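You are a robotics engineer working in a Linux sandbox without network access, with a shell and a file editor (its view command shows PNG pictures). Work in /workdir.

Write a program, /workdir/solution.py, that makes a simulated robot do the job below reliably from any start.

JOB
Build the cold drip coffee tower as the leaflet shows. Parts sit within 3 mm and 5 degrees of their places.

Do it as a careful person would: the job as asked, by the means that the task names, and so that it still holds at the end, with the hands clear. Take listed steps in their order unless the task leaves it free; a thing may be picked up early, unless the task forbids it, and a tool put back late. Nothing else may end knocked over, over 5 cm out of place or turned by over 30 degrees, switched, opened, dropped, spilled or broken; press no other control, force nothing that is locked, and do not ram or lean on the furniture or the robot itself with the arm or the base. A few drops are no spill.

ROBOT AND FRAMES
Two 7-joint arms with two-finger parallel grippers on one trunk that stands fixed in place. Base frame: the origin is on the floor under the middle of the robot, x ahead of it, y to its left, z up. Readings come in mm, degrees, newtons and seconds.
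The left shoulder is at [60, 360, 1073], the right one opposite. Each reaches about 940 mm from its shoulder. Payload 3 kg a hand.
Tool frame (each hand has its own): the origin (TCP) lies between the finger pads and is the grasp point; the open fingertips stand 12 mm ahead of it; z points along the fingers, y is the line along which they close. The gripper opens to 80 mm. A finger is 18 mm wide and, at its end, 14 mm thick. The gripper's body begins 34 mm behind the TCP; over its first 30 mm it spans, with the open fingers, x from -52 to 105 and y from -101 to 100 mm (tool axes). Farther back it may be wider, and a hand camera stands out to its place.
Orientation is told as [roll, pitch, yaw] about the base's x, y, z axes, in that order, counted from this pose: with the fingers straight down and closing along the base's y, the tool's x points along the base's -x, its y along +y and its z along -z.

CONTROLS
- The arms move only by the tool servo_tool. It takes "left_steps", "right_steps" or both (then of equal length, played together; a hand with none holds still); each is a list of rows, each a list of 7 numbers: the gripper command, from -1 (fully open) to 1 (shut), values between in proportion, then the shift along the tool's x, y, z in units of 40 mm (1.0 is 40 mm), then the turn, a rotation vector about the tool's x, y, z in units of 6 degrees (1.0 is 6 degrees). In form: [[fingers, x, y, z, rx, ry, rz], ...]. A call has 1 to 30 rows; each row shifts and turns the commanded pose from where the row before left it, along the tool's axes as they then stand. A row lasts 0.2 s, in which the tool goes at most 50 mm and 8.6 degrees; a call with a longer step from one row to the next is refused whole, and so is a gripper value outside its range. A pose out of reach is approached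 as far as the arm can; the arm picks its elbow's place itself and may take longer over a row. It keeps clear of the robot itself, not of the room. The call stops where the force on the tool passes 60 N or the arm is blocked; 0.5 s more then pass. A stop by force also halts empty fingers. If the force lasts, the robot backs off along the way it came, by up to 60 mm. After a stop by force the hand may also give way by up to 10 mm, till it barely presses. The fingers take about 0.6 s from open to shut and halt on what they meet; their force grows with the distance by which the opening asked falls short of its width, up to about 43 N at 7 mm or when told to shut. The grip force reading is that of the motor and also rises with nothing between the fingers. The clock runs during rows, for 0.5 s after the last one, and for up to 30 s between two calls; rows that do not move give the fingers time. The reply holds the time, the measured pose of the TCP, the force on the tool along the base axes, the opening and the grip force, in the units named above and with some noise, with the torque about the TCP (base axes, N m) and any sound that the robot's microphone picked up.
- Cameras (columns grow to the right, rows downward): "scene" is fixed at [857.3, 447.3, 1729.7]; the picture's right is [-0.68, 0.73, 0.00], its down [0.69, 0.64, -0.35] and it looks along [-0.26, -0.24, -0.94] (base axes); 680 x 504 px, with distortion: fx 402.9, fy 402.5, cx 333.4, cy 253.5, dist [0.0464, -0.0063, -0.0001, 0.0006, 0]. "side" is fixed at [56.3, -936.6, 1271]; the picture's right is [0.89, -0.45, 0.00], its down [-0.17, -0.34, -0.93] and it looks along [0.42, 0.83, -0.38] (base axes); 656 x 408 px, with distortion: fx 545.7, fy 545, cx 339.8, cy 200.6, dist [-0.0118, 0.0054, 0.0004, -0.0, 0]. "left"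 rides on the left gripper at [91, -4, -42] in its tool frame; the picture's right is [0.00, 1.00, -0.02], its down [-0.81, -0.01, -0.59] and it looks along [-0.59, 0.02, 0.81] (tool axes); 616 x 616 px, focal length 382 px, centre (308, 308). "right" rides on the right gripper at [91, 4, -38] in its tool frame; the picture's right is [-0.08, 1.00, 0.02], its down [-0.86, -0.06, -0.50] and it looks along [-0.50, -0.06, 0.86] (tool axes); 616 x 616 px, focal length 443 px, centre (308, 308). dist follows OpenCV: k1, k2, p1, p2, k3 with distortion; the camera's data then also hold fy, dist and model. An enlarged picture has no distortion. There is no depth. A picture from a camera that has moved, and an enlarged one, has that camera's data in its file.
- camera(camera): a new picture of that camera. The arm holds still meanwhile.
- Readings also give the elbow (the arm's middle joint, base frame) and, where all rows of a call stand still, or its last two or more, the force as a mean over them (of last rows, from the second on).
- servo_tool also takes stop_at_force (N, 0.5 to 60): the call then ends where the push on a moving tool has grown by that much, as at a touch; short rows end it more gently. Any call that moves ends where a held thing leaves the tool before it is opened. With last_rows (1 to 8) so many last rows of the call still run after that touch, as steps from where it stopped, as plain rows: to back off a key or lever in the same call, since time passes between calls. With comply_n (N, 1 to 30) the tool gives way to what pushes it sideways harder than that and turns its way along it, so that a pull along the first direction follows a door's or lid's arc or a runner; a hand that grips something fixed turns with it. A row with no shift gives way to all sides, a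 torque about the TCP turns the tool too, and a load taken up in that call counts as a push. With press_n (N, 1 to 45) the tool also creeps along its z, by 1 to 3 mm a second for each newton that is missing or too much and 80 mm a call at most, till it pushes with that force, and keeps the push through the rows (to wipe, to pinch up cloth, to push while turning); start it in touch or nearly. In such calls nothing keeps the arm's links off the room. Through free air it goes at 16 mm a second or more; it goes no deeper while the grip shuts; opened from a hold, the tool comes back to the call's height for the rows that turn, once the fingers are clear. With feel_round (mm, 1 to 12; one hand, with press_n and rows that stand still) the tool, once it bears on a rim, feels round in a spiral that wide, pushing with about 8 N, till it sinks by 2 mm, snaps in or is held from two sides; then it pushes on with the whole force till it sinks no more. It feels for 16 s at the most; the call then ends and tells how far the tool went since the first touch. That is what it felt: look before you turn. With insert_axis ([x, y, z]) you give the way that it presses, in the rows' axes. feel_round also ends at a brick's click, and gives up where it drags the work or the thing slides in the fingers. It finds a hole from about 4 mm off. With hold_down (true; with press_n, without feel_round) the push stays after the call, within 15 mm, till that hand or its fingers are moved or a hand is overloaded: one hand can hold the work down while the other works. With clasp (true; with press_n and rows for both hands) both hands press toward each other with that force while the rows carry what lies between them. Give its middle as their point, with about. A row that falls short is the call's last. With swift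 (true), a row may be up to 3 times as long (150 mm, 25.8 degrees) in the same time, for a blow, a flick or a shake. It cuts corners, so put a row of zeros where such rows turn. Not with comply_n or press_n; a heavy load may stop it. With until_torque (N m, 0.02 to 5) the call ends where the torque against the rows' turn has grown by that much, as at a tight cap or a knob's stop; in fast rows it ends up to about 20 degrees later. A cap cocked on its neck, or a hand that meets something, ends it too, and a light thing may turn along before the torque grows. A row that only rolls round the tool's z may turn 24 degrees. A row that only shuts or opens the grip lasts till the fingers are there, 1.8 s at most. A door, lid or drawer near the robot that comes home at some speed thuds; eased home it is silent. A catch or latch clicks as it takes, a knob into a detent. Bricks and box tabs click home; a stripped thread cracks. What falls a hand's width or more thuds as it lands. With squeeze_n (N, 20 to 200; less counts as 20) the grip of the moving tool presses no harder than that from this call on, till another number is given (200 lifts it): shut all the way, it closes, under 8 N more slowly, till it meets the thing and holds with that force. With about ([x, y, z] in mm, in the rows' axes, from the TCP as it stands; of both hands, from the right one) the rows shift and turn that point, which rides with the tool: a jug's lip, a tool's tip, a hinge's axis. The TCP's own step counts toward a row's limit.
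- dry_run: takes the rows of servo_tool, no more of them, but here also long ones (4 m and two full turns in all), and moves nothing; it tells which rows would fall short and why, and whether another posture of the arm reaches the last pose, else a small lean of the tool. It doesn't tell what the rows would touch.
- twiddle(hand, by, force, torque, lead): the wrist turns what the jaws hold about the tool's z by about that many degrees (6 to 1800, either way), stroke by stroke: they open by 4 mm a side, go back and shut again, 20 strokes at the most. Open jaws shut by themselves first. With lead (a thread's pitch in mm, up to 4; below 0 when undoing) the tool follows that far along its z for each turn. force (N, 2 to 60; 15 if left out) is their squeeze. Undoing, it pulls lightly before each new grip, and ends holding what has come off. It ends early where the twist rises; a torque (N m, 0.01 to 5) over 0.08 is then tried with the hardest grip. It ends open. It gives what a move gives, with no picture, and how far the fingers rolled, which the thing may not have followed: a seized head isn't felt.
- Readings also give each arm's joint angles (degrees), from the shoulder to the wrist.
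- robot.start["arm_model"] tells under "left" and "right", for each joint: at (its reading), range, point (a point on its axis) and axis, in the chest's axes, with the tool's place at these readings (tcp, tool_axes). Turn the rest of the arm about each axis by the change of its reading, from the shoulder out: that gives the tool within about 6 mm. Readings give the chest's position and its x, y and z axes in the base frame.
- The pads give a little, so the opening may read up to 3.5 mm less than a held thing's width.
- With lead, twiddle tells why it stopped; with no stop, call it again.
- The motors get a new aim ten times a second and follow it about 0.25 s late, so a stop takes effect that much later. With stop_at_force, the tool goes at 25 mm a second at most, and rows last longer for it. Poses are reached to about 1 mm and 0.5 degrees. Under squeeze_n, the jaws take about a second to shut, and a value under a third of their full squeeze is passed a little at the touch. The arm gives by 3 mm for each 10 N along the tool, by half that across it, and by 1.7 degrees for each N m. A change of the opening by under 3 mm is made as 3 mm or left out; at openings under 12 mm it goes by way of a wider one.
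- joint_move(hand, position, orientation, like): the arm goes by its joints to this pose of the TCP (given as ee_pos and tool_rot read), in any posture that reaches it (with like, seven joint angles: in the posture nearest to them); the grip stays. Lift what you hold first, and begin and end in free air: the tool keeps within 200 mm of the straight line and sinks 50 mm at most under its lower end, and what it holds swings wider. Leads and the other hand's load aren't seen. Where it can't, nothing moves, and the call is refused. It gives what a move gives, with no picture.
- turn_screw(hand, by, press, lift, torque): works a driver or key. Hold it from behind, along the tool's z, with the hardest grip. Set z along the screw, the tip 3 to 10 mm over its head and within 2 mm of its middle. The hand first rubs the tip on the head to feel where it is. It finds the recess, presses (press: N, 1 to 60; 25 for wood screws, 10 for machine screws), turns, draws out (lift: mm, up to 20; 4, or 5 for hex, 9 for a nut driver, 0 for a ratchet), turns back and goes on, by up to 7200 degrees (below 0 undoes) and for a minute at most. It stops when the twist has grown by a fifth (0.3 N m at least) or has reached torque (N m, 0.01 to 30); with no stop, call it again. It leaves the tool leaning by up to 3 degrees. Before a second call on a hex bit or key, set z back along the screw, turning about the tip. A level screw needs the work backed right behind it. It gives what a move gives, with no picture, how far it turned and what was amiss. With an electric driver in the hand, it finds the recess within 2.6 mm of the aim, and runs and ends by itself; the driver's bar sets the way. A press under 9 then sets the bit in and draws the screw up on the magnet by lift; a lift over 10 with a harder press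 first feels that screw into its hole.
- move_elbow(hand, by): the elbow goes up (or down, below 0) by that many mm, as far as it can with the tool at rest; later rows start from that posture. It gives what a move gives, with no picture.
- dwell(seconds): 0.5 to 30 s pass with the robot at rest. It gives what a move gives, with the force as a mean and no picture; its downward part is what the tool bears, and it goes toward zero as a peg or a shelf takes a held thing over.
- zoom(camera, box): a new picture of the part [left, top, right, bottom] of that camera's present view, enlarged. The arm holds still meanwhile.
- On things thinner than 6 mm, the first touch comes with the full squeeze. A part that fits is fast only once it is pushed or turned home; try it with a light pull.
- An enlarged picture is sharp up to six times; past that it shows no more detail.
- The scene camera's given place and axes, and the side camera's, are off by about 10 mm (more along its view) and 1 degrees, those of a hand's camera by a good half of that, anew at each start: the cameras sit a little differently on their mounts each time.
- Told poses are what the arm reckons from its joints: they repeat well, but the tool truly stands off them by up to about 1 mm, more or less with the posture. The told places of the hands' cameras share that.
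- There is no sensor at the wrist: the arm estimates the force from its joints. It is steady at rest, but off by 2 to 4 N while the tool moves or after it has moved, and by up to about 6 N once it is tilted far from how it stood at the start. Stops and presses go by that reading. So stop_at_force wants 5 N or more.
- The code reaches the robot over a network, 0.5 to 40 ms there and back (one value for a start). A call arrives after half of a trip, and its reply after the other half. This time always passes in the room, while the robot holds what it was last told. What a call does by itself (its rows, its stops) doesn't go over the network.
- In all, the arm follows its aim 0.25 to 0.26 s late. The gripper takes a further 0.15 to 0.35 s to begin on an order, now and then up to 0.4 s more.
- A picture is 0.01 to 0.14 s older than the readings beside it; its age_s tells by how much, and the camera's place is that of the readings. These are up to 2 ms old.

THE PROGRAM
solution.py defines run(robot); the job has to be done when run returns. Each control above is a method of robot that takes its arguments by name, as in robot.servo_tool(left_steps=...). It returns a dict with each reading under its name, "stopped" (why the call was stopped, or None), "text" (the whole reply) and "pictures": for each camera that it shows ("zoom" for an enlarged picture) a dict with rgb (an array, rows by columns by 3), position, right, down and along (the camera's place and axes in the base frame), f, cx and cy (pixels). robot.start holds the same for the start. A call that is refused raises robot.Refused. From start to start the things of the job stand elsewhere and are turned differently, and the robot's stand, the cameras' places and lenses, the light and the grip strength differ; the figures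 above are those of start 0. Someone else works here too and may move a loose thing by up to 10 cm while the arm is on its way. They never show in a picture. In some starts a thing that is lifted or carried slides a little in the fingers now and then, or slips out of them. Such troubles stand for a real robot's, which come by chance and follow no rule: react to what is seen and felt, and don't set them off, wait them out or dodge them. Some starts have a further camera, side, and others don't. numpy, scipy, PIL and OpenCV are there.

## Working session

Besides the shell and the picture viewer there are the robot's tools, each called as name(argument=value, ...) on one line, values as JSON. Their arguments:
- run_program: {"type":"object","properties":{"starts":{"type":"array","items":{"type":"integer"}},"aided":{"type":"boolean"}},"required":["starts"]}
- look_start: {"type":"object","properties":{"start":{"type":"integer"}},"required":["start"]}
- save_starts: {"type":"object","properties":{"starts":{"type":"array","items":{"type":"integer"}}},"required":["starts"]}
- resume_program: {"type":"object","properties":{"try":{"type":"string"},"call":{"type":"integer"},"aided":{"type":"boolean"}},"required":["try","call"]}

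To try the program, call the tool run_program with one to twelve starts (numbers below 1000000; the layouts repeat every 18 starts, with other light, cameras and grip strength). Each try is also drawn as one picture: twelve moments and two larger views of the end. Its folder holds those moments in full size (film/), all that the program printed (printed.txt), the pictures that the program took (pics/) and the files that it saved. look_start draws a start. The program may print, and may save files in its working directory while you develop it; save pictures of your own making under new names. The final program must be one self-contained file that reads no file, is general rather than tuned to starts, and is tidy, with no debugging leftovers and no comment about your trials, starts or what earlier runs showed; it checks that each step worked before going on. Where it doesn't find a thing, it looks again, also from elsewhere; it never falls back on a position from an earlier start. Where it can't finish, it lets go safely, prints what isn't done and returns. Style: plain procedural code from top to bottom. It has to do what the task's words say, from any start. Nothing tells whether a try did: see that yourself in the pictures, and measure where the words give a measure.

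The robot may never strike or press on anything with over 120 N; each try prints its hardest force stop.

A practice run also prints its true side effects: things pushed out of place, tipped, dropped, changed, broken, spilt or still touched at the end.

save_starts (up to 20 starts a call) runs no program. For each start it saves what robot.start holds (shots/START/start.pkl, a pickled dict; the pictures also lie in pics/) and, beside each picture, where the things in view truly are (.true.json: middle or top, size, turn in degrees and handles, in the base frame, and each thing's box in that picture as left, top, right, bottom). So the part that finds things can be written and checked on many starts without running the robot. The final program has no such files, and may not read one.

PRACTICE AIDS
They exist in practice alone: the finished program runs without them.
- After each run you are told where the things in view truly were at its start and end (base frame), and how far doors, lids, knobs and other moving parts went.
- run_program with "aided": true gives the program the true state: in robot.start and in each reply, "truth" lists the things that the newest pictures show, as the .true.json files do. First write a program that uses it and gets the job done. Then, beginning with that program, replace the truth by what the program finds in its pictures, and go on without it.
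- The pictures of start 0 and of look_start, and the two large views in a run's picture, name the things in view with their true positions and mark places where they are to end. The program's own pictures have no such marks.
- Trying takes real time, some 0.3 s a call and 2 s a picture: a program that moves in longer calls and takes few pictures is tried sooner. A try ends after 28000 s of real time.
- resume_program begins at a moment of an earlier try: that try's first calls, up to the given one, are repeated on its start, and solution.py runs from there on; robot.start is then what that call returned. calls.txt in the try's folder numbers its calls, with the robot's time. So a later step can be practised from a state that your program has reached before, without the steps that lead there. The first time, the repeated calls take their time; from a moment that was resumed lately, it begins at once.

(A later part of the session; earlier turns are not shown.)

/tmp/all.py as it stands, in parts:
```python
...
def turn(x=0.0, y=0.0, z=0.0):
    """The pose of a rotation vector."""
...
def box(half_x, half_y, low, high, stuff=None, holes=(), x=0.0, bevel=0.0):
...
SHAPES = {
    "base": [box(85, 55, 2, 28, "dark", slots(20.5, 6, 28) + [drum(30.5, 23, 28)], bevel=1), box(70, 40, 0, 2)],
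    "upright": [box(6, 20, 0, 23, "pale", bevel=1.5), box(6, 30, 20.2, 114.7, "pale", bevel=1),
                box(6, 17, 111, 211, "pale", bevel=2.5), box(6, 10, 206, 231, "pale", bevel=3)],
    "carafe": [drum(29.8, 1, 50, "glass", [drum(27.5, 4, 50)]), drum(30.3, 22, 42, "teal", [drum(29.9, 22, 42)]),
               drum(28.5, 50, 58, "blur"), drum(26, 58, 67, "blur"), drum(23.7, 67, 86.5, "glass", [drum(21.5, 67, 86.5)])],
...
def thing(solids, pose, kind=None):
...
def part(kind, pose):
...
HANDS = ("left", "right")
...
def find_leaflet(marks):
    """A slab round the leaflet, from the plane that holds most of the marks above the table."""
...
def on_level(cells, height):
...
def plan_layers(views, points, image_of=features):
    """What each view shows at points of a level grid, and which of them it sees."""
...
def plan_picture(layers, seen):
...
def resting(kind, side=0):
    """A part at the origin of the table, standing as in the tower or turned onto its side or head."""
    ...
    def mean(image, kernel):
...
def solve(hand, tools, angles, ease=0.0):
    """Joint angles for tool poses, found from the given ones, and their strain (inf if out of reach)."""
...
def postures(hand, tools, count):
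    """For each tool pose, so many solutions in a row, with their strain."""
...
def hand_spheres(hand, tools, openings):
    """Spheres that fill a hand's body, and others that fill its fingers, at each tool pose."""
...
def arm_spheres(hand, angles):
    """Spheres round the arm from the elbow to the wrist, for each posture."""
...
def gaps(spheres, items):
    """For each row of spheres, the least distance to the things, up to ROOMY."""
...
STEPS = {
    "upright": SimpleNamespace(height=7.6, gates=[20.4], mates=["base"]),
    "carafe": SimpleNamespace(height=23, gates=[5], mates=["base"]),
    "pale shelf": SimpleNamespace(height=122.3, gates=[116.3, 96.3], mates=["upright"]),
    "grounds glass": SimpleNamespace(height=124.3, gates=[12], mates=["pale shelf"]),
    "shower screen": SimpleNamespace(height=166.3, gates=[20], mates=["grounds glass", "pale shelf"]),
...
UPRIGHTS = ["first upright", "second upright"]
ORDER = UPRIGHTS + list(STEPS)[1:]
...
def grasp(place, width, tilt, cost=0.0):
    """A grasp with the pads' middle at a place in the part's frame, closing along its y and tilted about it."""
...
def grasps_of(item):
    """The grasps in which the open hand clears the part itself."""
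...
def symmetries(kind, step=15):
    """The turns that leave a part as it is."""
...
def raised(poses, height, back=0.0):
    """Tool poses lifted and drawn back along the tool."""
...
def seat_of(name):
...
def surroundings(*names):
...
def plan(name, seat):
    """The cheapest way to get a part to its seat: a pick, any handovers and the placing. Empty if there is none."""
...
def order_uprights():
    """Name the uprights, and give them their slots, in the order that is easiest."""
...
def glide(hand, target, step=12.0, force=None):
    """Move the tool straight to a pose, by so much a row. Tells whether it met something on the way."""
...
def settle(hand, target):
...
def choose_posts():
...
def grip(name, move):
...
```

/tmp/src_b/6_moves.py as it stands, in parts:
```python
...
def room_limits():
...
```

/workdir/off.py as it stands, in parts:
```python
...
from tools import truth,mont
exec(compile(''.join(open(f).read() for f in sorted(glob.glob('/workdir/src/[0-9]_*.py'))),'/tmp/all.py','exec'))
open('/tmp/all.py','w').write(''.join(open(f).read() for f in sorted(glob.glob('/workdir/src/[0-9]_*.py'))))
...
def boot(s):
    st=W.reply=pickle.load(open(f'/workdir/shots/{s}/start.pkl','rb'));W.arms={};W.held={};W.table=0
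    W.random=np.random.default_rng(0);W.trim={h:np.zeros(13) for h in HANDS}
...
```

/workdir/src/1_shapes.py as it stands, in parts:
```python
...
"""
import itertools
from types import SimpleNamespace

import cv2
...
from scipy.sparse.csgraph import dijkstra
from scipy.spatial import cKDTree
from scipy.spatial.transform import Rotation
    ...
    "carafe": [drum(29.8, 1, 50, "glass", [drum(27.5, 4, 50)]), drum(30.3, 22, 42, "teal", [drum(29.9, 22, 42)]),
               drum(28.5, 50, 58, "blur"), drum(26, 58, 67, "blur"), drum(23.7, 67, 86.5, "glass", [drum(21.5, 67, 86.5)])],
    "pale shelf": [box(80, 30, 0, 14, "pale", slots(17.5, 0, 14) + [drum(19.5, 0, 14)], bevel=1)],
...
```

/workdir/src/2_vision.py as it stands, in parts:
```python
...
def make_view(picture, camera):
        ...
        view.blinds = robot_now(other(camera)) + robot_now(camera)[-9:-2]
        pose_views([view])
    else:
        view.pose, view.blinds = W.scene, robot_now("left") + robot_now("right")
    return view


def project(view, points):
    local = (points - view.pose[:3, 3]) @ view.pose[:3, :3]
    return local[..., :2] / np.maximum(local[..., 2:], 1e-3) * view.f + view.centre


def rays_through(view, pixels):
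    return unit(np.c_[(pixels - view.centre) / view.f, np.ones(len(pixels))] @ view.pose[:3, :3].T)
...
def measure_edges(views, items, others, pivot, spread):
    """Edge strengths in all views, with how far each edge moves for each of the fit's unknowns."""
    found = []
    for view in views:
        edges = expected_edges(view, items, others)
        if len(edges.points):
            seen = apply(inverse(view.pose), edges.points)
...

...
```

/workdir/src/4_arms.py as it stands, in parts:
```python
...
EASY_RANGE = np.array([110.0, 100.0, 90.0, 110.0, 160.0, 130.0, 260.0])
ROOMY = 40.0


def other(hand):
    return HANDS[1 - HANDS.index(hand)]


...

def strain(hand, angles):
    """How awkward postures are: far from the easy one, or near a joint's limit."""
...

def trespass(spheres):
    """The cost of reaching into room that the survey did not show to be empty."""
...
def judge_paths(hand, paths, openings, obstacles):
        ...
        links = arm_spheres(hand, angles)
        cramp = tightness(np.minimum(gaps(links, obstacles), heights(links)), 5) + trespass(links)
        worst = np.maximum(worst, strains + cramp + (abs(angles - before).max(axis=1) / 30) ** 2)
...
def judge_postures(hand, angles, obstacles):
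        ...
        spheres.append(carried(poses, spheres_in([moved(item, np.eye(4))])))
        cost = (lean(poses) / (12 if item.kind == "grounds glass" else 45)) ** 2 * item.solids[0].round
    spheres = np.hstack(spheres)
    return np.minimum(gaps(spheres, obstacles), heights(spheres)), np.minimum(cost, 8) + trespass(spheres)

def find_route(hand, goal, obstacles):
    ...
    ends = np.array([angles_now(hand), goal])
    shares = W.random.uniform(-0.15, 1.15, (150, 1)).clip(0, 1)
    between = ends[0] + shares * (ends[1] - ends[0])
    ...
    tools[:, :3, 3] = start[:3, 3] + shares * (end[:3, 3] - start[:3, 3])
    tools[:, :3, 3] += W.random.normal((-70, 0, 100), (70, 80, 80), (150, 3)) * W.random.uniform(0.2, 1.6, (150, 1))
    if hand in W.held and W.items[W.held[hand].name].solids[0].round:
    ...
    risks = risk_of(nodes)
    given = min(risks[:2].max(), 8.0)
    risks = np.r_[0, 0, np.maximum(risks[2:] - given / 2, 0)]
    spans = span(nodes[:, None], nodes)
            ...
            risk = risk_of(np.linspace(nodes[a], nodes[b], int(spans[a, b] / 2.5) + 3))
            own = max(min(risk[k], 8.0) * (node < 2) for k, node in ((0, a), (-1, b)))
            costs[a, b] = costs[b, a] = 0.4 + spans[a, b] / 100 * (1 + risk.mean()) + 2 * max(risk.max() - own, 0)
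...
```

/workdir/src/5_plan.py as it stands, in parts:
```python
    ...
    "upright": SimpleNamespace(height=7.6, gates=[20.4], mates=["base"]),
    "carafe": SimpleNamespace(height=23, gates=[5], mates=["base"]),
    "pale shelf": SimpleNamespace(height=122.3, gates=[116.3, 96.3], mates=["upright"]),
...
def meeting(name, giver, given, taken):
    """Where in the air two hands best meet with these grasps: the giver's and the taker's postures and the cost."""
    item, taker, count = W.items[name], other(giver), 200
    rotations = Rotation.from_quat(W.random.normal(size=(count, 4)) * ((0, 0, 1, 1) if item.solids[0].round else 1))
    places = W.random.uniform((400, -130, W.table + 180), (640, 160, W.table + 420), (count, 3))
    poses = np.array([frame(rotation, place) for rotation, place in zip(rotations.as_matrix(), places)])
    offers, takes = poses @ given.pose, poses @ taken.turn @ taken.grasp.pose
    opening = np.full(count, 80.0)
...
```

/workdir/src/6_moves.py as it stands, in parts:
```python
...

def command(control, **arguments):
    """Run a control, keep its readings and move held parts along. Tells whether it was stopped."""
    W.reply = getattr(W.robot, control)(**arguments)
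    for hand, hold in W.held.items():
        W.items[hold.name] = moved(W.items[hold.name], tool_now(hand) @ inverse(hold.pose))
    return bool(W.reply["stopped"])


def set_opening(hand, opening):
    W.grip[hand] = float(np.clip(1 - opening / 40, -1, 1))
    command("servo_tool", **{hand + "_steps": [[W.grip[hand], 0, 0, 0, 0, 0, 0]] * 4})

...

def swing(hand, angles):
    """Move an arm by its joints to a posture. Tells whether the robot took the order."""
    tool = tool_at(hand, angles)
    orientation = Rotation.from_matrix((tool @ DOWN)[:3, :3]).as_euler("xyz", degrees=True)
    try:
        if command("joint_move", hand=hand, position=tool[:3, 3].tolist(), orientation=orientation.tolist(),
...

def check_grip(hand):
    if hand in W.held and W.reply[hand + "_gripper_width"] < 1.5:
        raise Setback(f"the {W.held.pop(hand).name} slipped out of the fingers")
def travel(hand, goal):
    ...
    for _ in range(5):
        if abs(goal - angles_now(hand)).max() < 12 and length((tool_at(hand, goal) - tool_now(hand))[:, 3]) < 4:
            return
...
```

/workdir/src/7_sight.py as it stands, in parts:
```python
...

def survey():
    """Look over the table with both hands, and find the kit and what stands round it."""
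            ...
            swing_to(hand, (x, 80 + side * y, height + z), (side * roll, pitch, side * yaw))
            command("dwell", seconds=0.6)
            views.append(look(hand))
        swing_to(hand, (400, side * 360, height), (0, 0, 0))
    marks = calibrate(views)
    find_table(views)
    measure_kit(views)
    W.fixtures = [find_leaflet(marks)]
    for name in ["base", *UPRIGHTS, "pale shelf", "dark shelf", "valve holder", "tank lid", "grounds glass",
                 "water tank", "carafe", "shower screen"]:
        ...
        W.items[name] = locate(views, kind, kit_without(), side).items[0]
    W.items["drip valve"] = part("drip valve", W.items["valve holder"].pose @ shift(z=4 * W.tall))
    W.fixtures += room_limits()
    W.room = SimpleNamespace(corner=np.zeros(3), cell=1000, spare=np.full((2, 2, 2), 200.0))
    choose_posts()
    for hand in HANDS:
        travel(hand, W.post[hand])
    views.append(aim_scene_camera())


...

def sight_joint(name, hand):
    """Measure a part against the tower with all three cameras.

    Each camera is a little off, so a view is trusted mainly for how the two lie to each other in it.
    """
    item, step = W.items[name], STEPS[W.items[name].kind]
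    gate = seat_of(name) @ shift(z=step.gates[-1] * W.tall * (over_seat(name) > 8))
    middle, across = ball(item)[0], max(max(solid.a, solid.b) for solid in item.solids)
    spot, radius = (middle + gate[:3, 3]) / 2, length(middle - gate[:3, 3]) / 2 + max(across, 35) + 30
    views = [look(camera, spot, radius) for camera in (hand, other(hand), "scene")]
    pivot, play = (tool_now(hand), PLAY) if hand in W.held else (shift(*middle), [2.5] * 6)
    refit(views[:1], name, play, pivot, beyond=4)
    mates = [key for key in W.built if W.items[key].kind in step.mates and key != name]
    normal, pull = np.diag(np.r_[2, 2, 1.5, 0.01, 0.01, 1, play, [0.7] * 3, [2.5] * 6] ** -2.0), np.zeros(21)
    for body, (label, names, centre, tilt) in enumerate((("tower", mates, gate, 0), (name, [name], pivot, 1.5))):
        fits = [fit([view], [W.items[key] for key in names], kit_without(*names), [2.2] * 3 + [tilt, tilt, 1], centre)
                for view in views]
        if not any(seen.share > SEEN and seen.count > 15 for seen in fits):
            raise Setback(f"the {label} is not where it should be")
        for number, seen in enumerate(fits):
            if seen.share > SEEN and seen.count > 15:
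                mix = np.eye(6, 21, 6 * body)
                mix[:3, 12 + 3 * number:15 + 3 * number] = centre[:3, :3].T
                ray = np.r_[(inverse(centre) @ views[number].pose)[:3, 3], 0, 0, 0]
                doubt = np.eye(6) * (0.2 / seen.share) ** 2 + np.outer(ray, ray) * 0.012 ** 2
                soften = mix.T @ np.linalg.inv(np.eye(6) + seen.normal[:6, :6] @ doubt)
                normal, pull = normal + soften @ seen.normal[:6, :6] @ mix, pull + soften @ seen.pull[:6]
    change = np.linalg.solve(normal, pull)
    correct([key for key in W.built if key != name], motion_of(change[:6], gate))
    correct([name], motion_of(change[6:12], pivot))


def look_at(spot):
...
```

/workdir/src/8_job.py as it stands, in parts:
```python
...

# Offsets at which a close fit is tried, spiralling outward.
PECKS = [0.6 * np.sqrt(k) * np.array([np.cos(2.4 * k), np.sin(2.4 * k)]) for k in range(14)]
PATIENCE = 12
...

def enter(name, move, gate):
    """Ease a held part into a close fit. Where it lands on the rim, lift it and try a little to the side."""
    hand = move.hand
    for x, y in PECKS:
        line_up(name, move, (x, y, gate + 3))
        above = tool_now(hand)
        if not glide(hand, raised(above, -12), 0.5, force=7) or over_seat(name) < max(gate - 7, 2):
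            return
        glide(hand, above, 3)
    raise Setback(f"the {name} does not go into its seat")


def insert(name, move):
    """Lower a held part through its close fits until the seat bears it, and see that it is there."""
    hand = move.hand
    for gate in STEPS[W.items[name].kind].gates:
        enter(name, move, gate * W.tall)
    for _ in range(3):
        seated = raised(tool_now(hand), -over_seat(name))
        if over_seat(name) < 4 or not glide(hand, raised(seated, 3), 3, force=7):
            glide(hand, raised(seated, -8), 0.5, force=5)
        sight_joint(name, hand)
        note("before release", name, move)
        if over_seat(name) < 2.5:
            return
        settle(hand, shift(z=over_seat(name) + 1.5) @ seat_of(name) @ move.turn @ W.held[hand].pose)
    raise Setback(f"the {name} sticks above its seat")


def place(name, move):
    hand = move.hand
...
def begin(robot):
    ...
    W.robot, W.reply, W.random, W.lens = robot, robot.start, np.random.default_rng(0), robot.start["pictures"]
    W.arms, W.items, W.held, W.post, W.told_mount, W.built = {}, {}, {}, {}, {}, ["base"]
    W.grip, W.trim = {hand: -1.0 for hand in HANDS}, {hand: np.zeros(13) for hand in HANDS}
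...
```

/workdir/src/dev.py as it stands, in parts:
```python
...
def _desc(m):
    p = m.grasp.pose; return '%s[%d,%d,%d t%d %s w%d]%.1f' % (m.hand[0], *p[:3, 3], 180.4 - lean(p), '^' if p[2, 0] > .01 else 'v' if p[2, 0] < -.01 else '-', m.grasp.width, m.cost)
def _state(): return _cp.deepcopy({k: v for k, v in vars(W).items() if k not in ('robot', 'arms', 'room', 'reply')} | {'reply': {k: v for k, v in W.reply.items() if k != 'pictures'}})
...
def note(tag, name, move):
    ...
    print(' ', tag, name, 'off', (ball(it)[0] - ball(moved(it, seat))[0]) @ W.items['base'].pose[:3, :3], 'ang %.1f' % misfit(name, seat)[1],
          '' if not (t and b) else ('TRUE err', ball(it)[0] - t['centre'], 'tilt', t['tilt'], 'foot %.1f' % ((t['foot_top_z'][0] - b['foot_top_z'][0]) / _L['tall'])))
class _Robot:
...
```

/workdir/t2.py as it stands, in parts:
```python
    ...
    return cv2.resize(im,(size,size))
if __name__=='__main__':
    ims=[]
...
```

```bash
cd /workdir && cp -r src /tmp/src_c && cat > /tmp/e.py <<'EOF'
import sys; sys.path.insert(0,'/workdir')
from ed import *
sub('1_shapes.py','drum(23.7, 67, 86.5, "glass", [drum(21.5, 67, 86.5)])]','drum(24.3, 67, 86.5, "glass", [drum(21.8, 67, 86.5)])]')
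sub('1_shapes.py','from scipy.spatial import cKDTree','from scipy.spatial import ConvexHull, cKDTree')
sub('1_shapes.py','import itertools\n','import itertools\nimport warnings\n')
sub('2_vision.py','''        pose_views([view])
    else:''','''        pose_views([view])
        if camera in W.post_aim and is_at(camera, W.post[camera]):
            view.pose = W.post_aim[camera] @ view.pose
    else:''')
sub('4_arms.py','''def strain(hand, angles):''','''def is_at(hand, angles):
    return abs(angles - angles_now(hand)).max() < 12 and length((tool_at(hand, angles) - tool_now(hand))[:, 3]) < 5


def strain(hand, angles):''')
fun('4_arms.py','trespass','''
def on_floor_plan(chart, points):
    """What a chart of the room says under points."""
    cells = (points[..., :2] - FLOOR_PLAN[0, 0]) / FLOOR_CELL
    return ndimage.map_coordinates(chart, np.moveaxis(cells, -1, 0), order=1, mode="nearest")


def trespass(spheres):
    """The cost of reaching low into room where other things may stand, or are seen to stand."""
    cost, overhead = 0.0, spheres[..., 2] - W.table - CLUTTER_HEIGHT
    for chart, softness in ((W.to_doubt, 60), (W.to_clutter, 10)):
        spare = np.maximum(on_floor_plan(chart, spheres), overhead) - spheres[..., 3]
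        cost = cost + np.maximum(20 - spare.min(axis=1), 0) / softness
    return cost


def peril(middles):
    """The cost of holding a part where it would fall far, or miss the table, if it slipped."""
    return np.maximum(70 - on_floor_plan(W.inward, middles), 0) / 45 + (middles[..., 2] - W.table) / 250
''')
sub('4_arms.py','ROOMY = 40.0\n','''ROOMY = 40.0

CLUTTER_HEIGHT = 290.0
FLOOR_CELL = 10.0
FLOOR_PLAN = np.stack(np.mgrid[-100:1200:FLOOR_CELL, -900:1000:FLOOR_CELL], axis=-1)
''')
sub('4_arms.py','heights(links)), 5)','heights(links)), 10)')
sub('4_arms.py','''        cost = (lean(poses) / (12 if item.kind == "grounds glass" else 45)) ** 2 * item.solids[0].round
''','''        tipping = (lean(poses) / (12 if item.kind == "grounds glass" else 45)) ** 2 * item.solids[0].round
        cost = np.minimum(tipping, 8) + peril(spheres[-1][..., :3].mean(axis=1))
''')
sub('4_arms.py','np.minimum(cost, 8) + trespass(spheres)','cost + trespass(spheres)')
sub('4_arms.py','''    tools[:, :3, 3] += W.random.normal((-70, 0, 100), (70, 80, 80), (150, 3)) * W.random.uniform(0.2, 1.6, (150, 1))''',
'''    tools[:, :3, 3] += W.random.normal((-50, 0, 80), (75, 80, 80), (200, 3)) * W.random.uniform(0.2, 1.6, (200, 1))''')
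sub('4_arms.py','(-0.15, 1.15, (150, 1))','(-0.15, 1.15, (200, 1))')
sub('4_arms.py','''    given = min(risks[:2].max(), 8.0)
    risks = np.r_[0, 0, np.maximum(risks[2:] - given / 2, 0)]''','''    given = min(risks[:2].max(), 12.0)
    risks = np.r_[0, 0, np.maximum(risks[2:] - given / 2, 0)]''')
sub('4_arms.py','min(risk[k], 8.0)','min(risk[k], 12.0)')
sub('5_plan.py','SimpleNamespace(height=23, gates=[5], mates=["base"])','SimpleNamespace(height=23.6, gates=[5], mates=["base", "upright"])')
sub('5_plan.py','''other(giver), 200
    rotations = Rotation.from_quat(W.random.normal(size=(count, 4)) * ((0, 0, 1, 1) if item.solids[0].round else 1))
    places = W.random.uniform((400, -130, W.table + 180), (640, 160, W.table + 420), (count, 3))
    poses = np.array([frame(rotation, place) for rotation, place in zip(rotations.as_matrix(), places)])
''','''other(giver), 300
    level = item.solids[0].round and lean(item.pose) < 30
    rotations = Rotation.from_quat(W.random.normal(size=(count, 4)) * ((0, 0, 1, 1) if level else 1))
    places = W.random.uniform((450, -200, W.table + 110), (760, 260, W.table + 400), (3 * count, 3))
    places = places[np.argsort(peril(places) + W.random.uniform(0, 2.5, 3 * count))[:count]]
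    poses = np.array([frame(rotation, place) for rotation, place in zip(rotations.as_matrix(), places)])
    poses = poses @ shift(*-ball(moved(item, np.eye(4)))[0])
''')
sub('5_plan.py','''    found = []
    for k in np.argsort(giving[0] + taking[0])[:5]:
        cost = giving[0][k] + taking[0][k]
''','''    found, costs = [], giving[0] + taking[0] + 2 * peril(places)
    for k in np.argsort(costs)[:5]:
        cost = costs[k]
''')
fun('6_moves.py','command','''
def command(control, **arguments):
    """Run a control, keep its readings and move held parts along. Tells whether it was stopped."""
    W.reply = getattr(W.robot, control)(**arguments)
    stopped = W.reply["stopped"] or ""
    for hand, hold in W.held.items():
        W.items[hold.name] = moved(W.items[hold.name], tool_now(hand) @ inverse(hold.pose))
        if W.reply[hand + "_gripper_width"] < 1 or "left the tool" in stopped:
            raise Setback(f"the {W.held.pop(hand).name} slipped out of the fingers")
    return bool(stopped)
''')
fun('6_moves.py','check_grip','')
sub('6_moves.py','''            check_grip(hand)
''','')
sub('6_moves.py','''        if abs(goal - angles_now(hand)).max() < 12 and length((tool_at(hand, goal) - tool_now(hand))[:, 3]) < 4:''','''        if is_at(hand, goal):''')
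sub('6_moves.py','''    orientation = Rotation.from_matrix((tool @ DOWN)[:3, :3]).as_euler("xyz", degrees=True)
''','''    with warnings.catch_warnings():
        warnings.simplefilter("ignore")  # At a pitch of 90 degrees, any split between roll and yaw will do.
        orientation = Rotation.from_matrix((tool @ DOWN)[:3, :3]).as_euler("xyz", degrees=True)
''')
sub('6_moves.py','''def swing(hand, angles):''','''def feel_down(hand):
    """Press a held part lightly on the rim on which it has landed, and feel round for the opening."""
    command("servo_tool", **{hand + "_steps": [[W.grip[hand], 0, 0, 0, 0, 0, 0]] * 5}, press_n=8, feel_round=4,
            insert_axis=(-UP @ tool_now(hand)[:3, :3]).tolist())


def swing(hand, angles):''')
sub('7_sight.py','''def survey():''','''def aim_post_camera(hand):
    """Find from the parts that it shows how a hand's camera is truly aimed at its post."""
    view = look(hand)
    seen = fit([view], kit_without(), [], [1, 1, 1, 0.4, 0.4, 0.3], view.pose)
    W.post_aim[hand] = inverse(motion_of(seen.change * (seen.share > SEEN), view.pose))


def distance_to(mask):
    """Signed distances on the floor plan to the marked cells."""
    if not mask.any():
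        return np.full(mask.shape, 1000.0)
    return FLOOR_CELL * (ndimage.distance_transform_edt(~mask) - ndimage.distance_transform_edt(mask))


def chart_room(views):
    """Chart the patch that the kit covers, the doubtful room beside and behind it, and any coloured clutter."""
    kit, ground = kit_without(), on_level(FLOOR_PLAN, W.table + 30)
    edges = np.vstack([apply(item.pose, outline(solid, UP, 10)[0]) for item in kit for solid in item.solids])[:, :2]
    rim = ConvexHull(edges).equations
    W.inward = -(FLOOR_PLAN @ rim[:, :2].T + rim[:, 2]).max(axis=2)
    furnished = FLOOR_PLAN[..., 0] > edges[:, 0].min()
    front = np.cumsum(W.inward > 0, axis=0) < (W.inward > 0).any(axis=0)
    W.to_doubt = distance_to(furnished & ~front & (W.inward < -50))
    layers, seen = plan_layers(views, ground)
    for view, free in zip(views, seen):
        eye = view.pose[:3, 3]
        bare = (render(kit + W.fixtures, eye, unit(ground.reshape(-1, 3) - eye))[1] == 1).all(axis=1)
        free *= ndimage.binary_erosion(bare.reshape(free.shape))
    coloured = plan_picture(length(layers[..., 1:]) > 0.18, seen) > 0.6
    W.to_clutter = distance_to(furnished & ~front & ndimage.binary_opening(coloured, np.ones((2, 2))))


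def survey():''')
sub('7_sight.py','''    W.fixtures += room_limits()
    W.room = SimpleNamespace(corner=np.zeros(3), cell=1000, spare=np.full((2, 2, 2), 200.0))
''','''    chart_room(views)
    W.fixtures += room_limits()
''')
sub('7_sight.py','''    views.append(aim_scene_camera())
''','''    command("dwell", seconds=0.6)
    aim_scene_camera()
    for hand in HANDS:
        aim_post_camera(hand)
''')
sub('7_sight.py','''@ view.pose
    return view


def aim_post''','''@ view.pose


def aim_post''')
EOF
python3 /tmp/e.py && cat > t6.py <<'EOF'
from off import *
ims=[]
for s in [1,2,11,14,15,5,0,3,6,8,10,12]:
    V,things,pts=sv(s);W.items=dict(enumerate(things));W.fixtures=[find_leaflet(pts)];chart_room(V)
    cells=np.stack(np.meshgrid(np.arange(1150,300,-4),np.arange(900,-700,-4),indexing='ij'),-1)
    L,S=plan_layers(V,on_level(cells,W.table),lambda v:(v.rgb/W.white[v.camera]).astype(np.float32))
    P=np.nanmedian(np.where(S[...,None]>0,L,np.nan),axis=0)
    im=np.clip(np.nan_to_num(P)*150,0,255).astype(np.uint8)[...,::-1].copy()
    im[on_floor_plan(W.to_clutter,cells)<0,0]=255;im[abs(on_floor_plan(W.to_doubt,cells))<4]=(0,0,255);im[abs(on_floor_plan(W.inward,cells))<2]=(0,255,0)
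    cv2.putText(im,str(s),(5,25),0,1,(0,255,255),2);ims.append(im)
cv2.imwrite('v/f.png',np.vstack([np.hstack(ims[k:k+3]) for k in (0,3,6,9)]))
EOF
sed -i 's/W.arms={};W.held={};W.table=0/W.arms={};W.held={};W.table=0;W.post_aim={}/' off.py
export OMP_NUM_THREADS=1; python3 t6.py 2>&1 | grep -v -i "warn\|nanmed"
```

```text
(no output)
```

View /workdir/v/f.png

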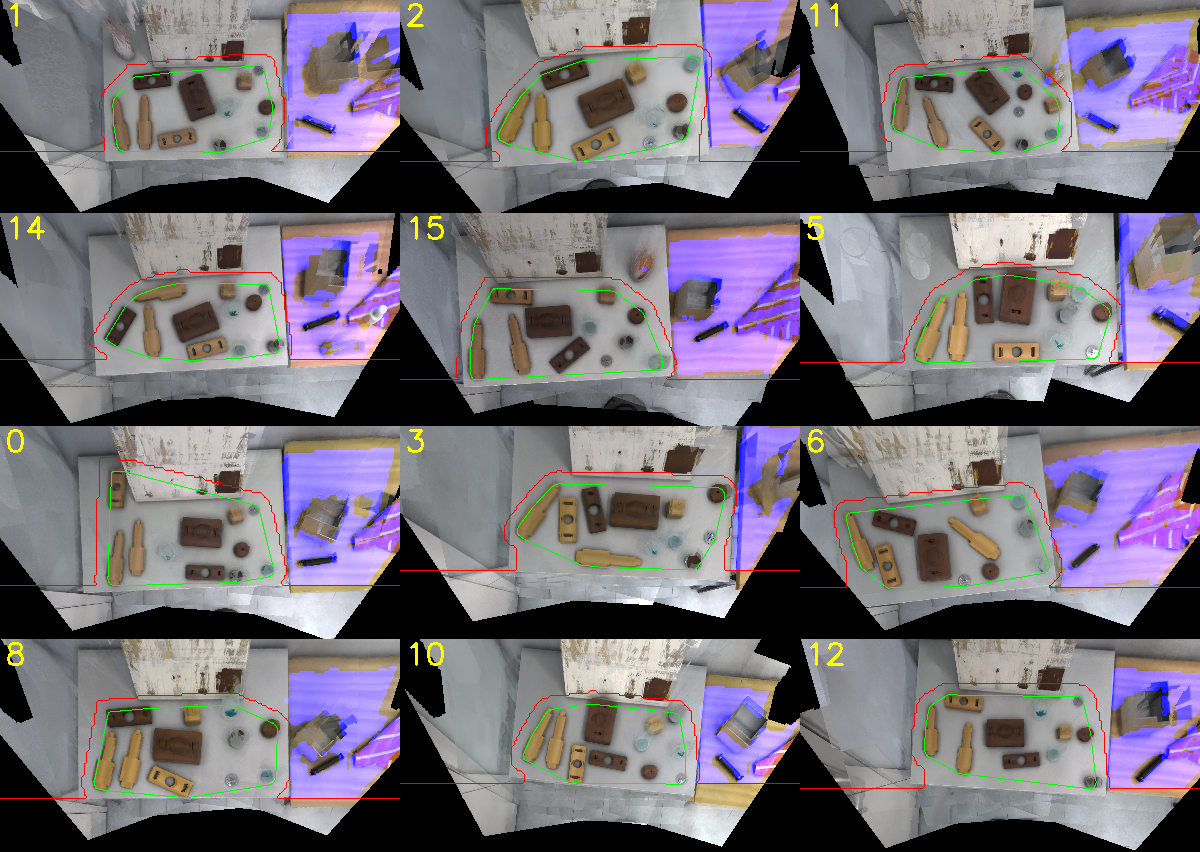

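```bash
cd /workdir && cat > /tmp/e.py <<'EOF'
import sys; sys.path.insert(0,'/workdir')
from ed import *
sub('7_sight.py','W.table + 30)','W.table + 50)')
sub('7_sight.py','> 0.18, seen) > 0.6','> 0.1, seen) > 0.6')
fun('7_sight.py','sight_joint','''
def sight_joint(name, hand):
    """Measure a part against the tower with all three cameras.

    Each camera is a little off, so a view is trusted mainly for how the two lie to each other in it.
    """
    item, step = W.items[name], STEPS[W.items[name].kind]
    gate = seat_of(name) @ shift(z=step.gates[-1] * W.tall * (over_seat(name) > 8))
    middle, across = ball(item)[0], max(max(solid.a, solid.b) for solid in item.solids)
    spot, radius = (middle + gate[:3, 3]) / 2, length(middle - gate[:3, 3]) / 2 + max(across, 35) + 30
    views = [look(camera, spot, radius) for camera in (hand, other(hand), "scene")]
    pivot, play = (tool_now(hand), PLAY) if hand in W.held else (shift(*middle), [2.5] * 6)
    refit(views[:1], name, play, pivot, beyond=4)
    mates = [key for key in W.built if W.items[key].kind in step.mates and key != name]
    normal, pull = np.diag(np.r_[3, 3, 1.5, 0.01, 0.01, 1.5, play, [0.7] * 3, [2.0] * 6] ** -2.0), np.zeros(21)
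    for body, (label, names, centre, spread) in enumerate((("tower", mates, gate, [3, 3, 2, 0, 0, 1.5]),
                                                           (name, [name], pivot, [2.2, 2.2, 2.2, 1.5, 1.5, 1]))):
        fits = [fit([view], [W.items[key] for key in names], kit_without(*names), spread, centre) for view in views]
        clear = [seen.share > SEEN and seen.count > 15 for seen in fits]
        if not any(clear) and max(seen.count for seen in fits) > 60 and not (body and hand in W.held):
            raise Setback(f"the {label} is not where it should be")
        for number in np.flatnonzero(clear):
            seen, mix = fits[number], np.eye(6, 21, 6 * body)
            mix[:3, 12 + 3 * number:15 + 3 * number] = centre[:3, :3].T
            ray = np.r_[(inverse(centre) @ views[number].pose)[:3, 3], 0, 0, 0]
            doubt = np.eye(6) * (0.2 / seen.share) ** 2 + np.outer(ray, ray) * 0.012 ** 2
            soften = mix.T @ np.linalg.inv(np.eye(6) + seen.normal[:6, :6] @ doubt)
            normal, pull = normal + soften @ seen.normal[:6, :6] @ mix, pull + soften @ seen.pull[:6]
    change = np.linalg.solve(normal, pull)
    correct([key for key in W.built if key != name], motion_of(change[:6], gate))
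    correct([name], motion_of(change[6:12], pivot))
''')
import re
s=open('/workdir/src/8_job.py').read(); s=re.sub(r'^ *check_grip\(.*\)\n','',s,flags=re.M); open('/workdir/src/8_job.py','w').write(s)
sub('8_job.py','''# Offsets at which a close fit is tried, spiralling outward.
PECKS = [0.6 * np.sqrt(k) * np.array([np.cos(2.4 * k), np.sin(2.4 * k)]) for k in range(14)]''','''# Offsets at which a close fit is tried, and how many setbacks are borne.
PECKS = [(0, 0), (0, 0), (1.5, 1), (-1.5, 1), (0, -2), (-3, -1), (3, -1), (0, 3.5)]''')
fun('8_job.py','enter','''
def enter(name, move, gate):
    """Ease a held part into a close fit. Where it lands on the rim, feel for the way in, or else begin anew."""
    hand = move.hand
    for x, y in PECKS:
        line_up(name, move, (x, y, gate + 3.5))
        above = tool_now(hand)
        if not glide(hand, raised(above, -12), 0.5, force=7) or over_seat(name) < max(gate - 7, 0.35 * gate):
            return
        rim = over_seat(name)
        feel_down(hand)
        if over_seat(name) < max(gate - 7, 0.65 * gate) or (gate < 10 and over_seat(name) < rim - 2.5):
            return correct(W.built, shift(*(W.items[name].pose - seat_of(name))[:2, 3]))
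        glide(hand, raised(tool_now(hand), gate + 4 - over_seat(name)), 3)
    raise Setback(f"the {name} does not go into its seat")
''')
fun('8_job.py','insert','''
def insert(name, move):
    """Lower a held part through its close fits until the seat bears it, and see that it is there."""
    hand = move.hand
    for gate in W.tall * np.array(STEPS[W.items[name].kind].gates):
        if over_seat(name) > max(gate - 7, 0.35 * gate):
            enter(name, move, gate)
    for _ in range(3):
        seated = raised(tool_now(hand), -over_seat(name))
        if over_seat(name) > 1.5 and (over_seat(name) < 4 or not glide(hand, raised(seated, 3), 3, force=7)):
            glide(hand, raised(seated, -6), 0.5, force=5)
        sight_joint(name, hand)
        note("before release", name, move)
        if over_seat(name) < 3.3:
            return
        settle(hand, shift(z=over_seat(name) + 1.5) @ seat_of(name) @ move.turn @ W.held[hand].pose)
    raise Setback(f"the {name} sticks above its seat")
''')
sub('8_job.py','W.arms, W.items, W.held, W.post, W.told_mount, W.built = {}, {}, {}, {}, {}, ["base"]','W.arms, W.items, W.held, W.post, W.post_aim, W.told_mount, W.built = {}, {}, {}, {}, {}, {}, ["base"]')
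EOF
python3 /tmp/e.py && cat > t3.py <<'EOF'
from off import *
def layout(s):
    try: V,_,pts=sv(s)
    except FileNotFoundError: V=None
    boot(s);T=truth(s)
    for t in truth(s+18):
        if not any(t['name']==u['name'] and length(np.subtract(t['centre'],u['centre']))<25 for u in T): T.append(t)
    g=lambda n:[t for t in T if t['name']==NAMES.get(n,n)]
    b=g('base')[0];W.table=b['foot_top_z'][0];W.wide=b['size'][0]/170;W.tall=g('upright')[0]['size'][2]/231
    W.items={};W.built=['base']
    for k in SHAPES:
        for i,t in enumerate(g(k) or (g('drip valve') if k=='valve holder' else [])):
            it=resting(k,90 if k=='upright' else 0)
            W.items[UPRIGHTS[i] if k=='upright' else k]=moved(it,shift(*t['centre'][:2],4*W.tall*(k=='drip valve'))@turn(z=t['yaw'])@it.pose)
    x=max(860,max(ball(i)[0][0]+ball(i)[1]*.8+15 for i in W.items.values() if abs(ball(i)[0][1]-150)<210))
    R=sorted(glob.glob(f'/workdir/runs/*_start{s}/dev.pkl'))
    if R:
        st=pickle.load(open(R[-1],'rb'))['states'][0][3];W.fixtures=st['fixtures'][:1];W.table,W.wide,W.tall=st['table'],st['wide'],st['tall'];W.items={n:part(i.kind,i.pose) for n,i in st['items'].items()}
    else: W.fixtures=[find_leaflet(pts) if V else thing([box(50,220,-30,300,x=50)],shift(x,150,W.table)@turn(y=20))]
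    if V: chart_room(V)
    else:
        import off; keep=dict(vars(W)); V,_,_=sv(0); keep['white']=W.white; vars(W).update(keep); chart_room(V); W.to_clutter=np.where(FLOOR_PLAN[...,1]<min(ball(i)[0][1] for i in kit_without()),W.to_doubt+10,100)
    W.fixtures+=room_limits();W.post={};choose_posts()
def desc(m):
    g=m.grasp.pose;return '%s[%d,%d,%d t%d %s w%d]%.1f'%(m.hand[0],*g[:3,3],180.4-lean(g),'^' if g[2,0]>.01 else 'v' if g[2,0]<-.01 else '-',m.grasp.width,m.cost)
if __name__=='__main__':
  for s in map(int,sys.argv[1:]):
    layout(s);b=W.items['base'].pose;t=time.time()
    if len(W.items)<12: print(s,'incomplete');continue
    order_uprights();o=[]
    for name in ORDER:
        way,c=plan(name,seat_of(name))
        o.append(name[:2]+' %.0f'%c+'>'*(len(way)-2)+(' '+' '.join(desc(m) for m in way) if c>14 else ''))
        W.items[name]=moved(W.items[name],seat_of(name));W.built.append(name)
    print(s,'; '.join(o),'t %.0f'%(time.time()-t),flush=True)
EOF
export OMP_NUM_THREADS=1; python3 t6.py 2>&1 | grep -v -i "warn\|nanmed"; python3 -c "
import cv2;i=cv2.imread('v/f.png');cv2.imwrite('v/f.png',i[:426])"
(python3 t3.py 0 1 2 3 4 5 6 7 8 > /tmp/a.txt 2>&1 & python3 t3.py 9 10 11 12 13 14 15 16 17 > /tmp/b.txt 2>&1; wait; cat /tmp/a.txt /tmp/b.txt)
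```

```text
0 fi 3; se 2; ca 5; pa 9>; gr 2; sh 7; da 1; wa 1; dr 2; ta 2 t 7
1 fi 3; se 4; ca 6; pa 5; gr 2; sh inf ; da 4; wa 1; dr 2; ta 3 t 8
2 fi 2; se 3; ca 3; pa 7>; gr 3; sh 5; da 3; wa 3; dr 2; ta 2 t 6
3 fi 5>; se 2; ca 4; pa 7>; gr 5; sh 7; da 6; wa 1; dr 1; ta 3 t 7
4 fi 2; se 2; ca 2; pa 10>; gr 4; sh inf ; da 3; wa inf ; dr 2; ta 3 t 6
5 fi 4; se 3; ca 5; pa 7>; gr 5; sh 6; da 4; wa 1; dr 2; ta 3 t 7
6 fi 5>; se 6>; ca 4; pa 7>; gr 3; sh 6; da 3; wa 1; dr 1; ta 2 t 14
7 fi 4; se 2; ca 3; pa 7>; gr 2; sh 19 r[-1,0,34 t30 v w7]13.3 r[-1,0,34 t30 v w7]5.4; da 2; wa 1; dr inf ; ta 2 t 7
8 fi 2; se 3; ca 5; pa 7>; gr 2; sh 5; da 2; wa 1; dr inf ; ta 4 t 7
9 fi 2; se 4; ca 7; pa 8>; gr 3; sh 5; da 7; wa 1; dr 1; ta 3 t 7
10 fi 10>>; se 7>; ca 7; pa 10>; gr 23>> r[0,0,54 t15 v w48]2.8 l[3,0,23 t90 ^ w48]4.5 r[3,0,51 t90 ^ w48]4.8 r[3,0,51 t90 ^ w48]8.2; sh 6; da 2; wa 1; dr 2; ta 2 t 19
11 fi 3; se 2; ca 13; pa 7>; gr 2; sh 6; da 4; wa 1; dr 1; ta 4 t 8
12 fi 4; se 3; ca 8; pa 9; gr 3; sh 10; da 4; wa 1; dr 2; ta 3 t 6
13 fi 2; se 5>; ca 4; pa 7>; gr 11>; sh 17 l[0,0,34 t15 v w7]12.0 l[0,0,34 t15 v w7]5.0; da 6; wa 1; dr 2; ta 3 t 8
14 fi 2; se 8; ca 5; pa 8; gr 3; sh 8; da 1; wa 0; dr 2; ta 3 t 7
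15 fi 2; se 3; ca 3; pa 13>>; gr 2; sh 5; da 1; wa 1; dr 1; ta 2 t 8
16 fi 4; se 3; ca 3; pa 11>>; gr 3; sh inf ; da 1; wa 0; dr 1; ta 3 t 9
17 fi 5; se 3; ca 6; pa 7>; gr 5; sh 13; da 8; wa 2; dr 1; ta 3 t 7
```

View /workdir/v/f.png

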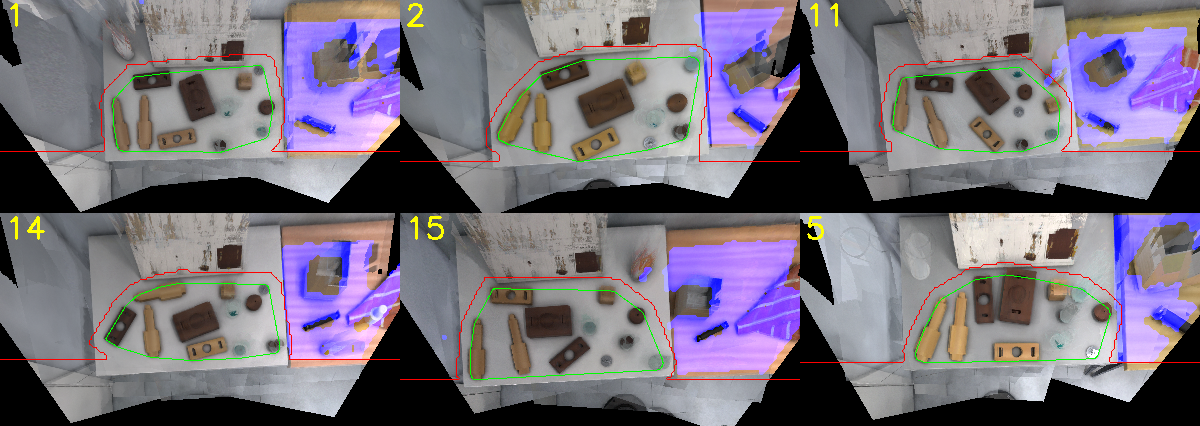

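```bash
cd /workdir && python3 - <<'EOF'
from ed import *
sub('7_sight.py','length(layers[..., 1:]) > 0.1, seen) > 0.6','length(layers[..., 1:]) > 0.14 + 0.3 * layers[..., 0], seen) > 0.5')
EOF
cat > t7.py <<'EOF'
from t3 import *
for s in (7,8):
    layout(s);order_uprights();name='drip valve'
    print(s,'table',W.table,'base',W.items['base'].pose[:2,3],W.items['base'].pose[:2,0],'valve',W.items[name].pose[:2,3],'leaf',(inverse(W.fixtures[0].pose)@W.items[name].pose)[:3,3],W.fixtures[0].solids[0].b)
    for n in ORDER[:ORDER.index(name)]:
        W.items[n]=moved(W.items[n],seat_of(n));way,c=plan(name,seat_of(name));print('  after',n,' '.join(desc(m) for m in way))
    item=W.items[name];G=grasps_of(item);turns=symmetries(item.kind,10)
    tools=np.concatenate([item.pose@turns@g.pose for g in G]);ob=surroundings(name)
    body,f=hand_spheres('right',tools,np.full(len(tools),20.));g=np.minimum(gaps(np.hstack([body,f]),ob),heights(body))
    for h in HANDS:
        ok=np.flatnonzero(g>2);q,st=postures(h,tools[ok],12);lk=arm_spheres(h,q);lg=np.where(np.isfinite(st),np.minimum(gaps(lk,ob),heights(lk)),-99)
        for k in np.argsort(-np.minimum(lg,g[ok].repeat(12)+10))[:20:5]:
            i=ok[k//12];print(h,desc(SimpleNamespace(hand=h,grasp=G[i//36],cost=st[k])),'hand %.0f link %.0f'%(g[i],lg[k]),tools[i][:3,2],q[k].round())
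EOF
export OMP_NUM_THREADS=1; python3 t7.py
```

```text
7 table 737.2794154266011 base [724.38 -14.66] [-0.27  0.96] valve [857.05 -76.8 ] leaf [ -33.71 -144.74 -144.96] 217.42170103045675
  after first upright r[-2,0,128 t60 v w12]5.7 r[-2,0,128 t60 v w12]0.3
  after second upright r[-2,0,128 t60 v w12]5.7 r[-2,0,128 t60 v w12]0.3
  after carafe r[-2,0,128 t60 v w12]5.7 r[-2,0,128 t60 v w12]0.3
  after pale shelf r[0,0,129 t15 v w12]6.5 l[3,0,69 t90 ^ w6]2.5 l[3,0,69 t90 ^ w6]1.0
  after grounds glass r[0,0,129 t15 v w12]6.5 l[3,0,69 t90 ^ w6]2.3 l[3,0,69 t90 ^ w6]1.0
  after shower screen r[0,0,129 t15 v w12]6.5 l[3,0,69 t90 ^ w6]2.4 l[3,0,69 t90 ^ w6]1.0
  after dark shelf 
  after water tank 
left l[-3,0,126 t90 v w12]inf hand 7 link -99 [ 0.18  0.98 -0.  ] [  35.   91.  -12.   36.  -95.  105. -201.]
left l[-3,0,126 t90 v w12]inf hand 7 link -99 [ 0.18  0.98 -0.  ] [  59.   91.    8.   36.  -84.  107. -201.]
left l[-3,0,126 t90 v w12]inf hand 7 link -99 [ 0.18  0.98 -0.  ] [  36.   91.   -3.   36. -115.   89.  -30.]
left l[-3,0,126 t90 v w12]inf hand 9 link -99 [ 0.01  1.   -0.  ] [  24.   91.  -12.   36. -106.  101. -201.]
right r[3,0,126 t90 ^ w12]1.5 hand 7 link 40 [ 0.18  0.98 -0.  ] [ 1. 79. 14. 44. 86. 70. 56.]
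right r[3,0,126 t90 ^ w12]1.5 hand 7 link 40 [ 0.18  0.98 -0.  ] [ 1. 79. 15. 44. 85. 70. 56.]
right r[3,0,126 t90 ^ w12]1.6 hand 7 link 40 [ 0.18  0.98 -0.  ] [-0. 80. 18. 44. 83. 69. 56.]
right r[-3,0,126 t90 v w12]1.5 hand 7 link 40 [ 0.18  0.98 -0.  ] [   2.   79.   14.   44.   87.   70. -124.]
8 table 804.6898259194932 base [713.85 190.31] [0.08 1.  ] valve [836.45 132.53] leaf [ -58.74   -8.09 -142.96] 229.3065329493724
  after first upright l[-2,0,119 t60 v w12]1.5 l[-2,0,119 t60 v w12]0.3
  after second upright l[0,0,120 t15 v w12]1.4 l[0,0,120 t15 v w12]0.4
  after carafe l[0,0,120 t15 v w12]1.4 l[0,0,120 t15 v w12]0.4
  after pale shelf l[0,0,120 t15 v w12]2.0 l[0,0,120 t15 v w12]0.4
  after grounds glass l[0,0,120 t15 v w12]2.0 l[0,0,120 t15 v w12]0.4
  after shower screen l[0,0,120 t15 v w12]2.0 l[0,0,120 t15 v w12]0.4
  after dark shelf 
  after water tank 
left l[0,0,120 t15 ^ w12]0.5 hand 11 link -55 [ 0.25  0.07 -0.97] [  18.   51.    0.   66.  -10.   51. -141.]
left l[0,0,120 t15 ^ w12]0.5 hand 11 link -56 [ 0.25  0.07 -0.97] [  17.   51.    2.   65.  -12.   52. -141.]
left l[0,0,120 t15 ^ w12]0.5 hand 11 link -58 [ 0.25  0.07 -0.97] [  15.   51.    4.   65.  -15.   52. -139.]
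left l[0,0,120 t15 ^ w12]0.5 hand 17 link -62 [ 0.26  0.02 -0.97] [  16.   50.    2.   68.   -9.   49. -152.]
right r[-3,0,117 t90 v w12]inf hand 3 link -99 [ 0.08  1.   -0.  ] [  22.   91.   25.   36.   69.   61. -103.]
right r[-3,0,117 t90 v w12]inf hand 3 link -99 [ 0.08  1.   -0.  ] [  16.   82.   21.   36.   79.   59. -113.]
right r[-3,0,117 t90 v w12]inf hand 3 link -99 [ 0.08  1.   -0.  ] [  14.   82.   28.   36.   72.   58. -113.]
right r[-3,0,117 t90 v w12]inf hand 9 link -99 [-0.09  1.   -0.  ] [ 20.  91.  31.  36.  59.  77. -96.]
```

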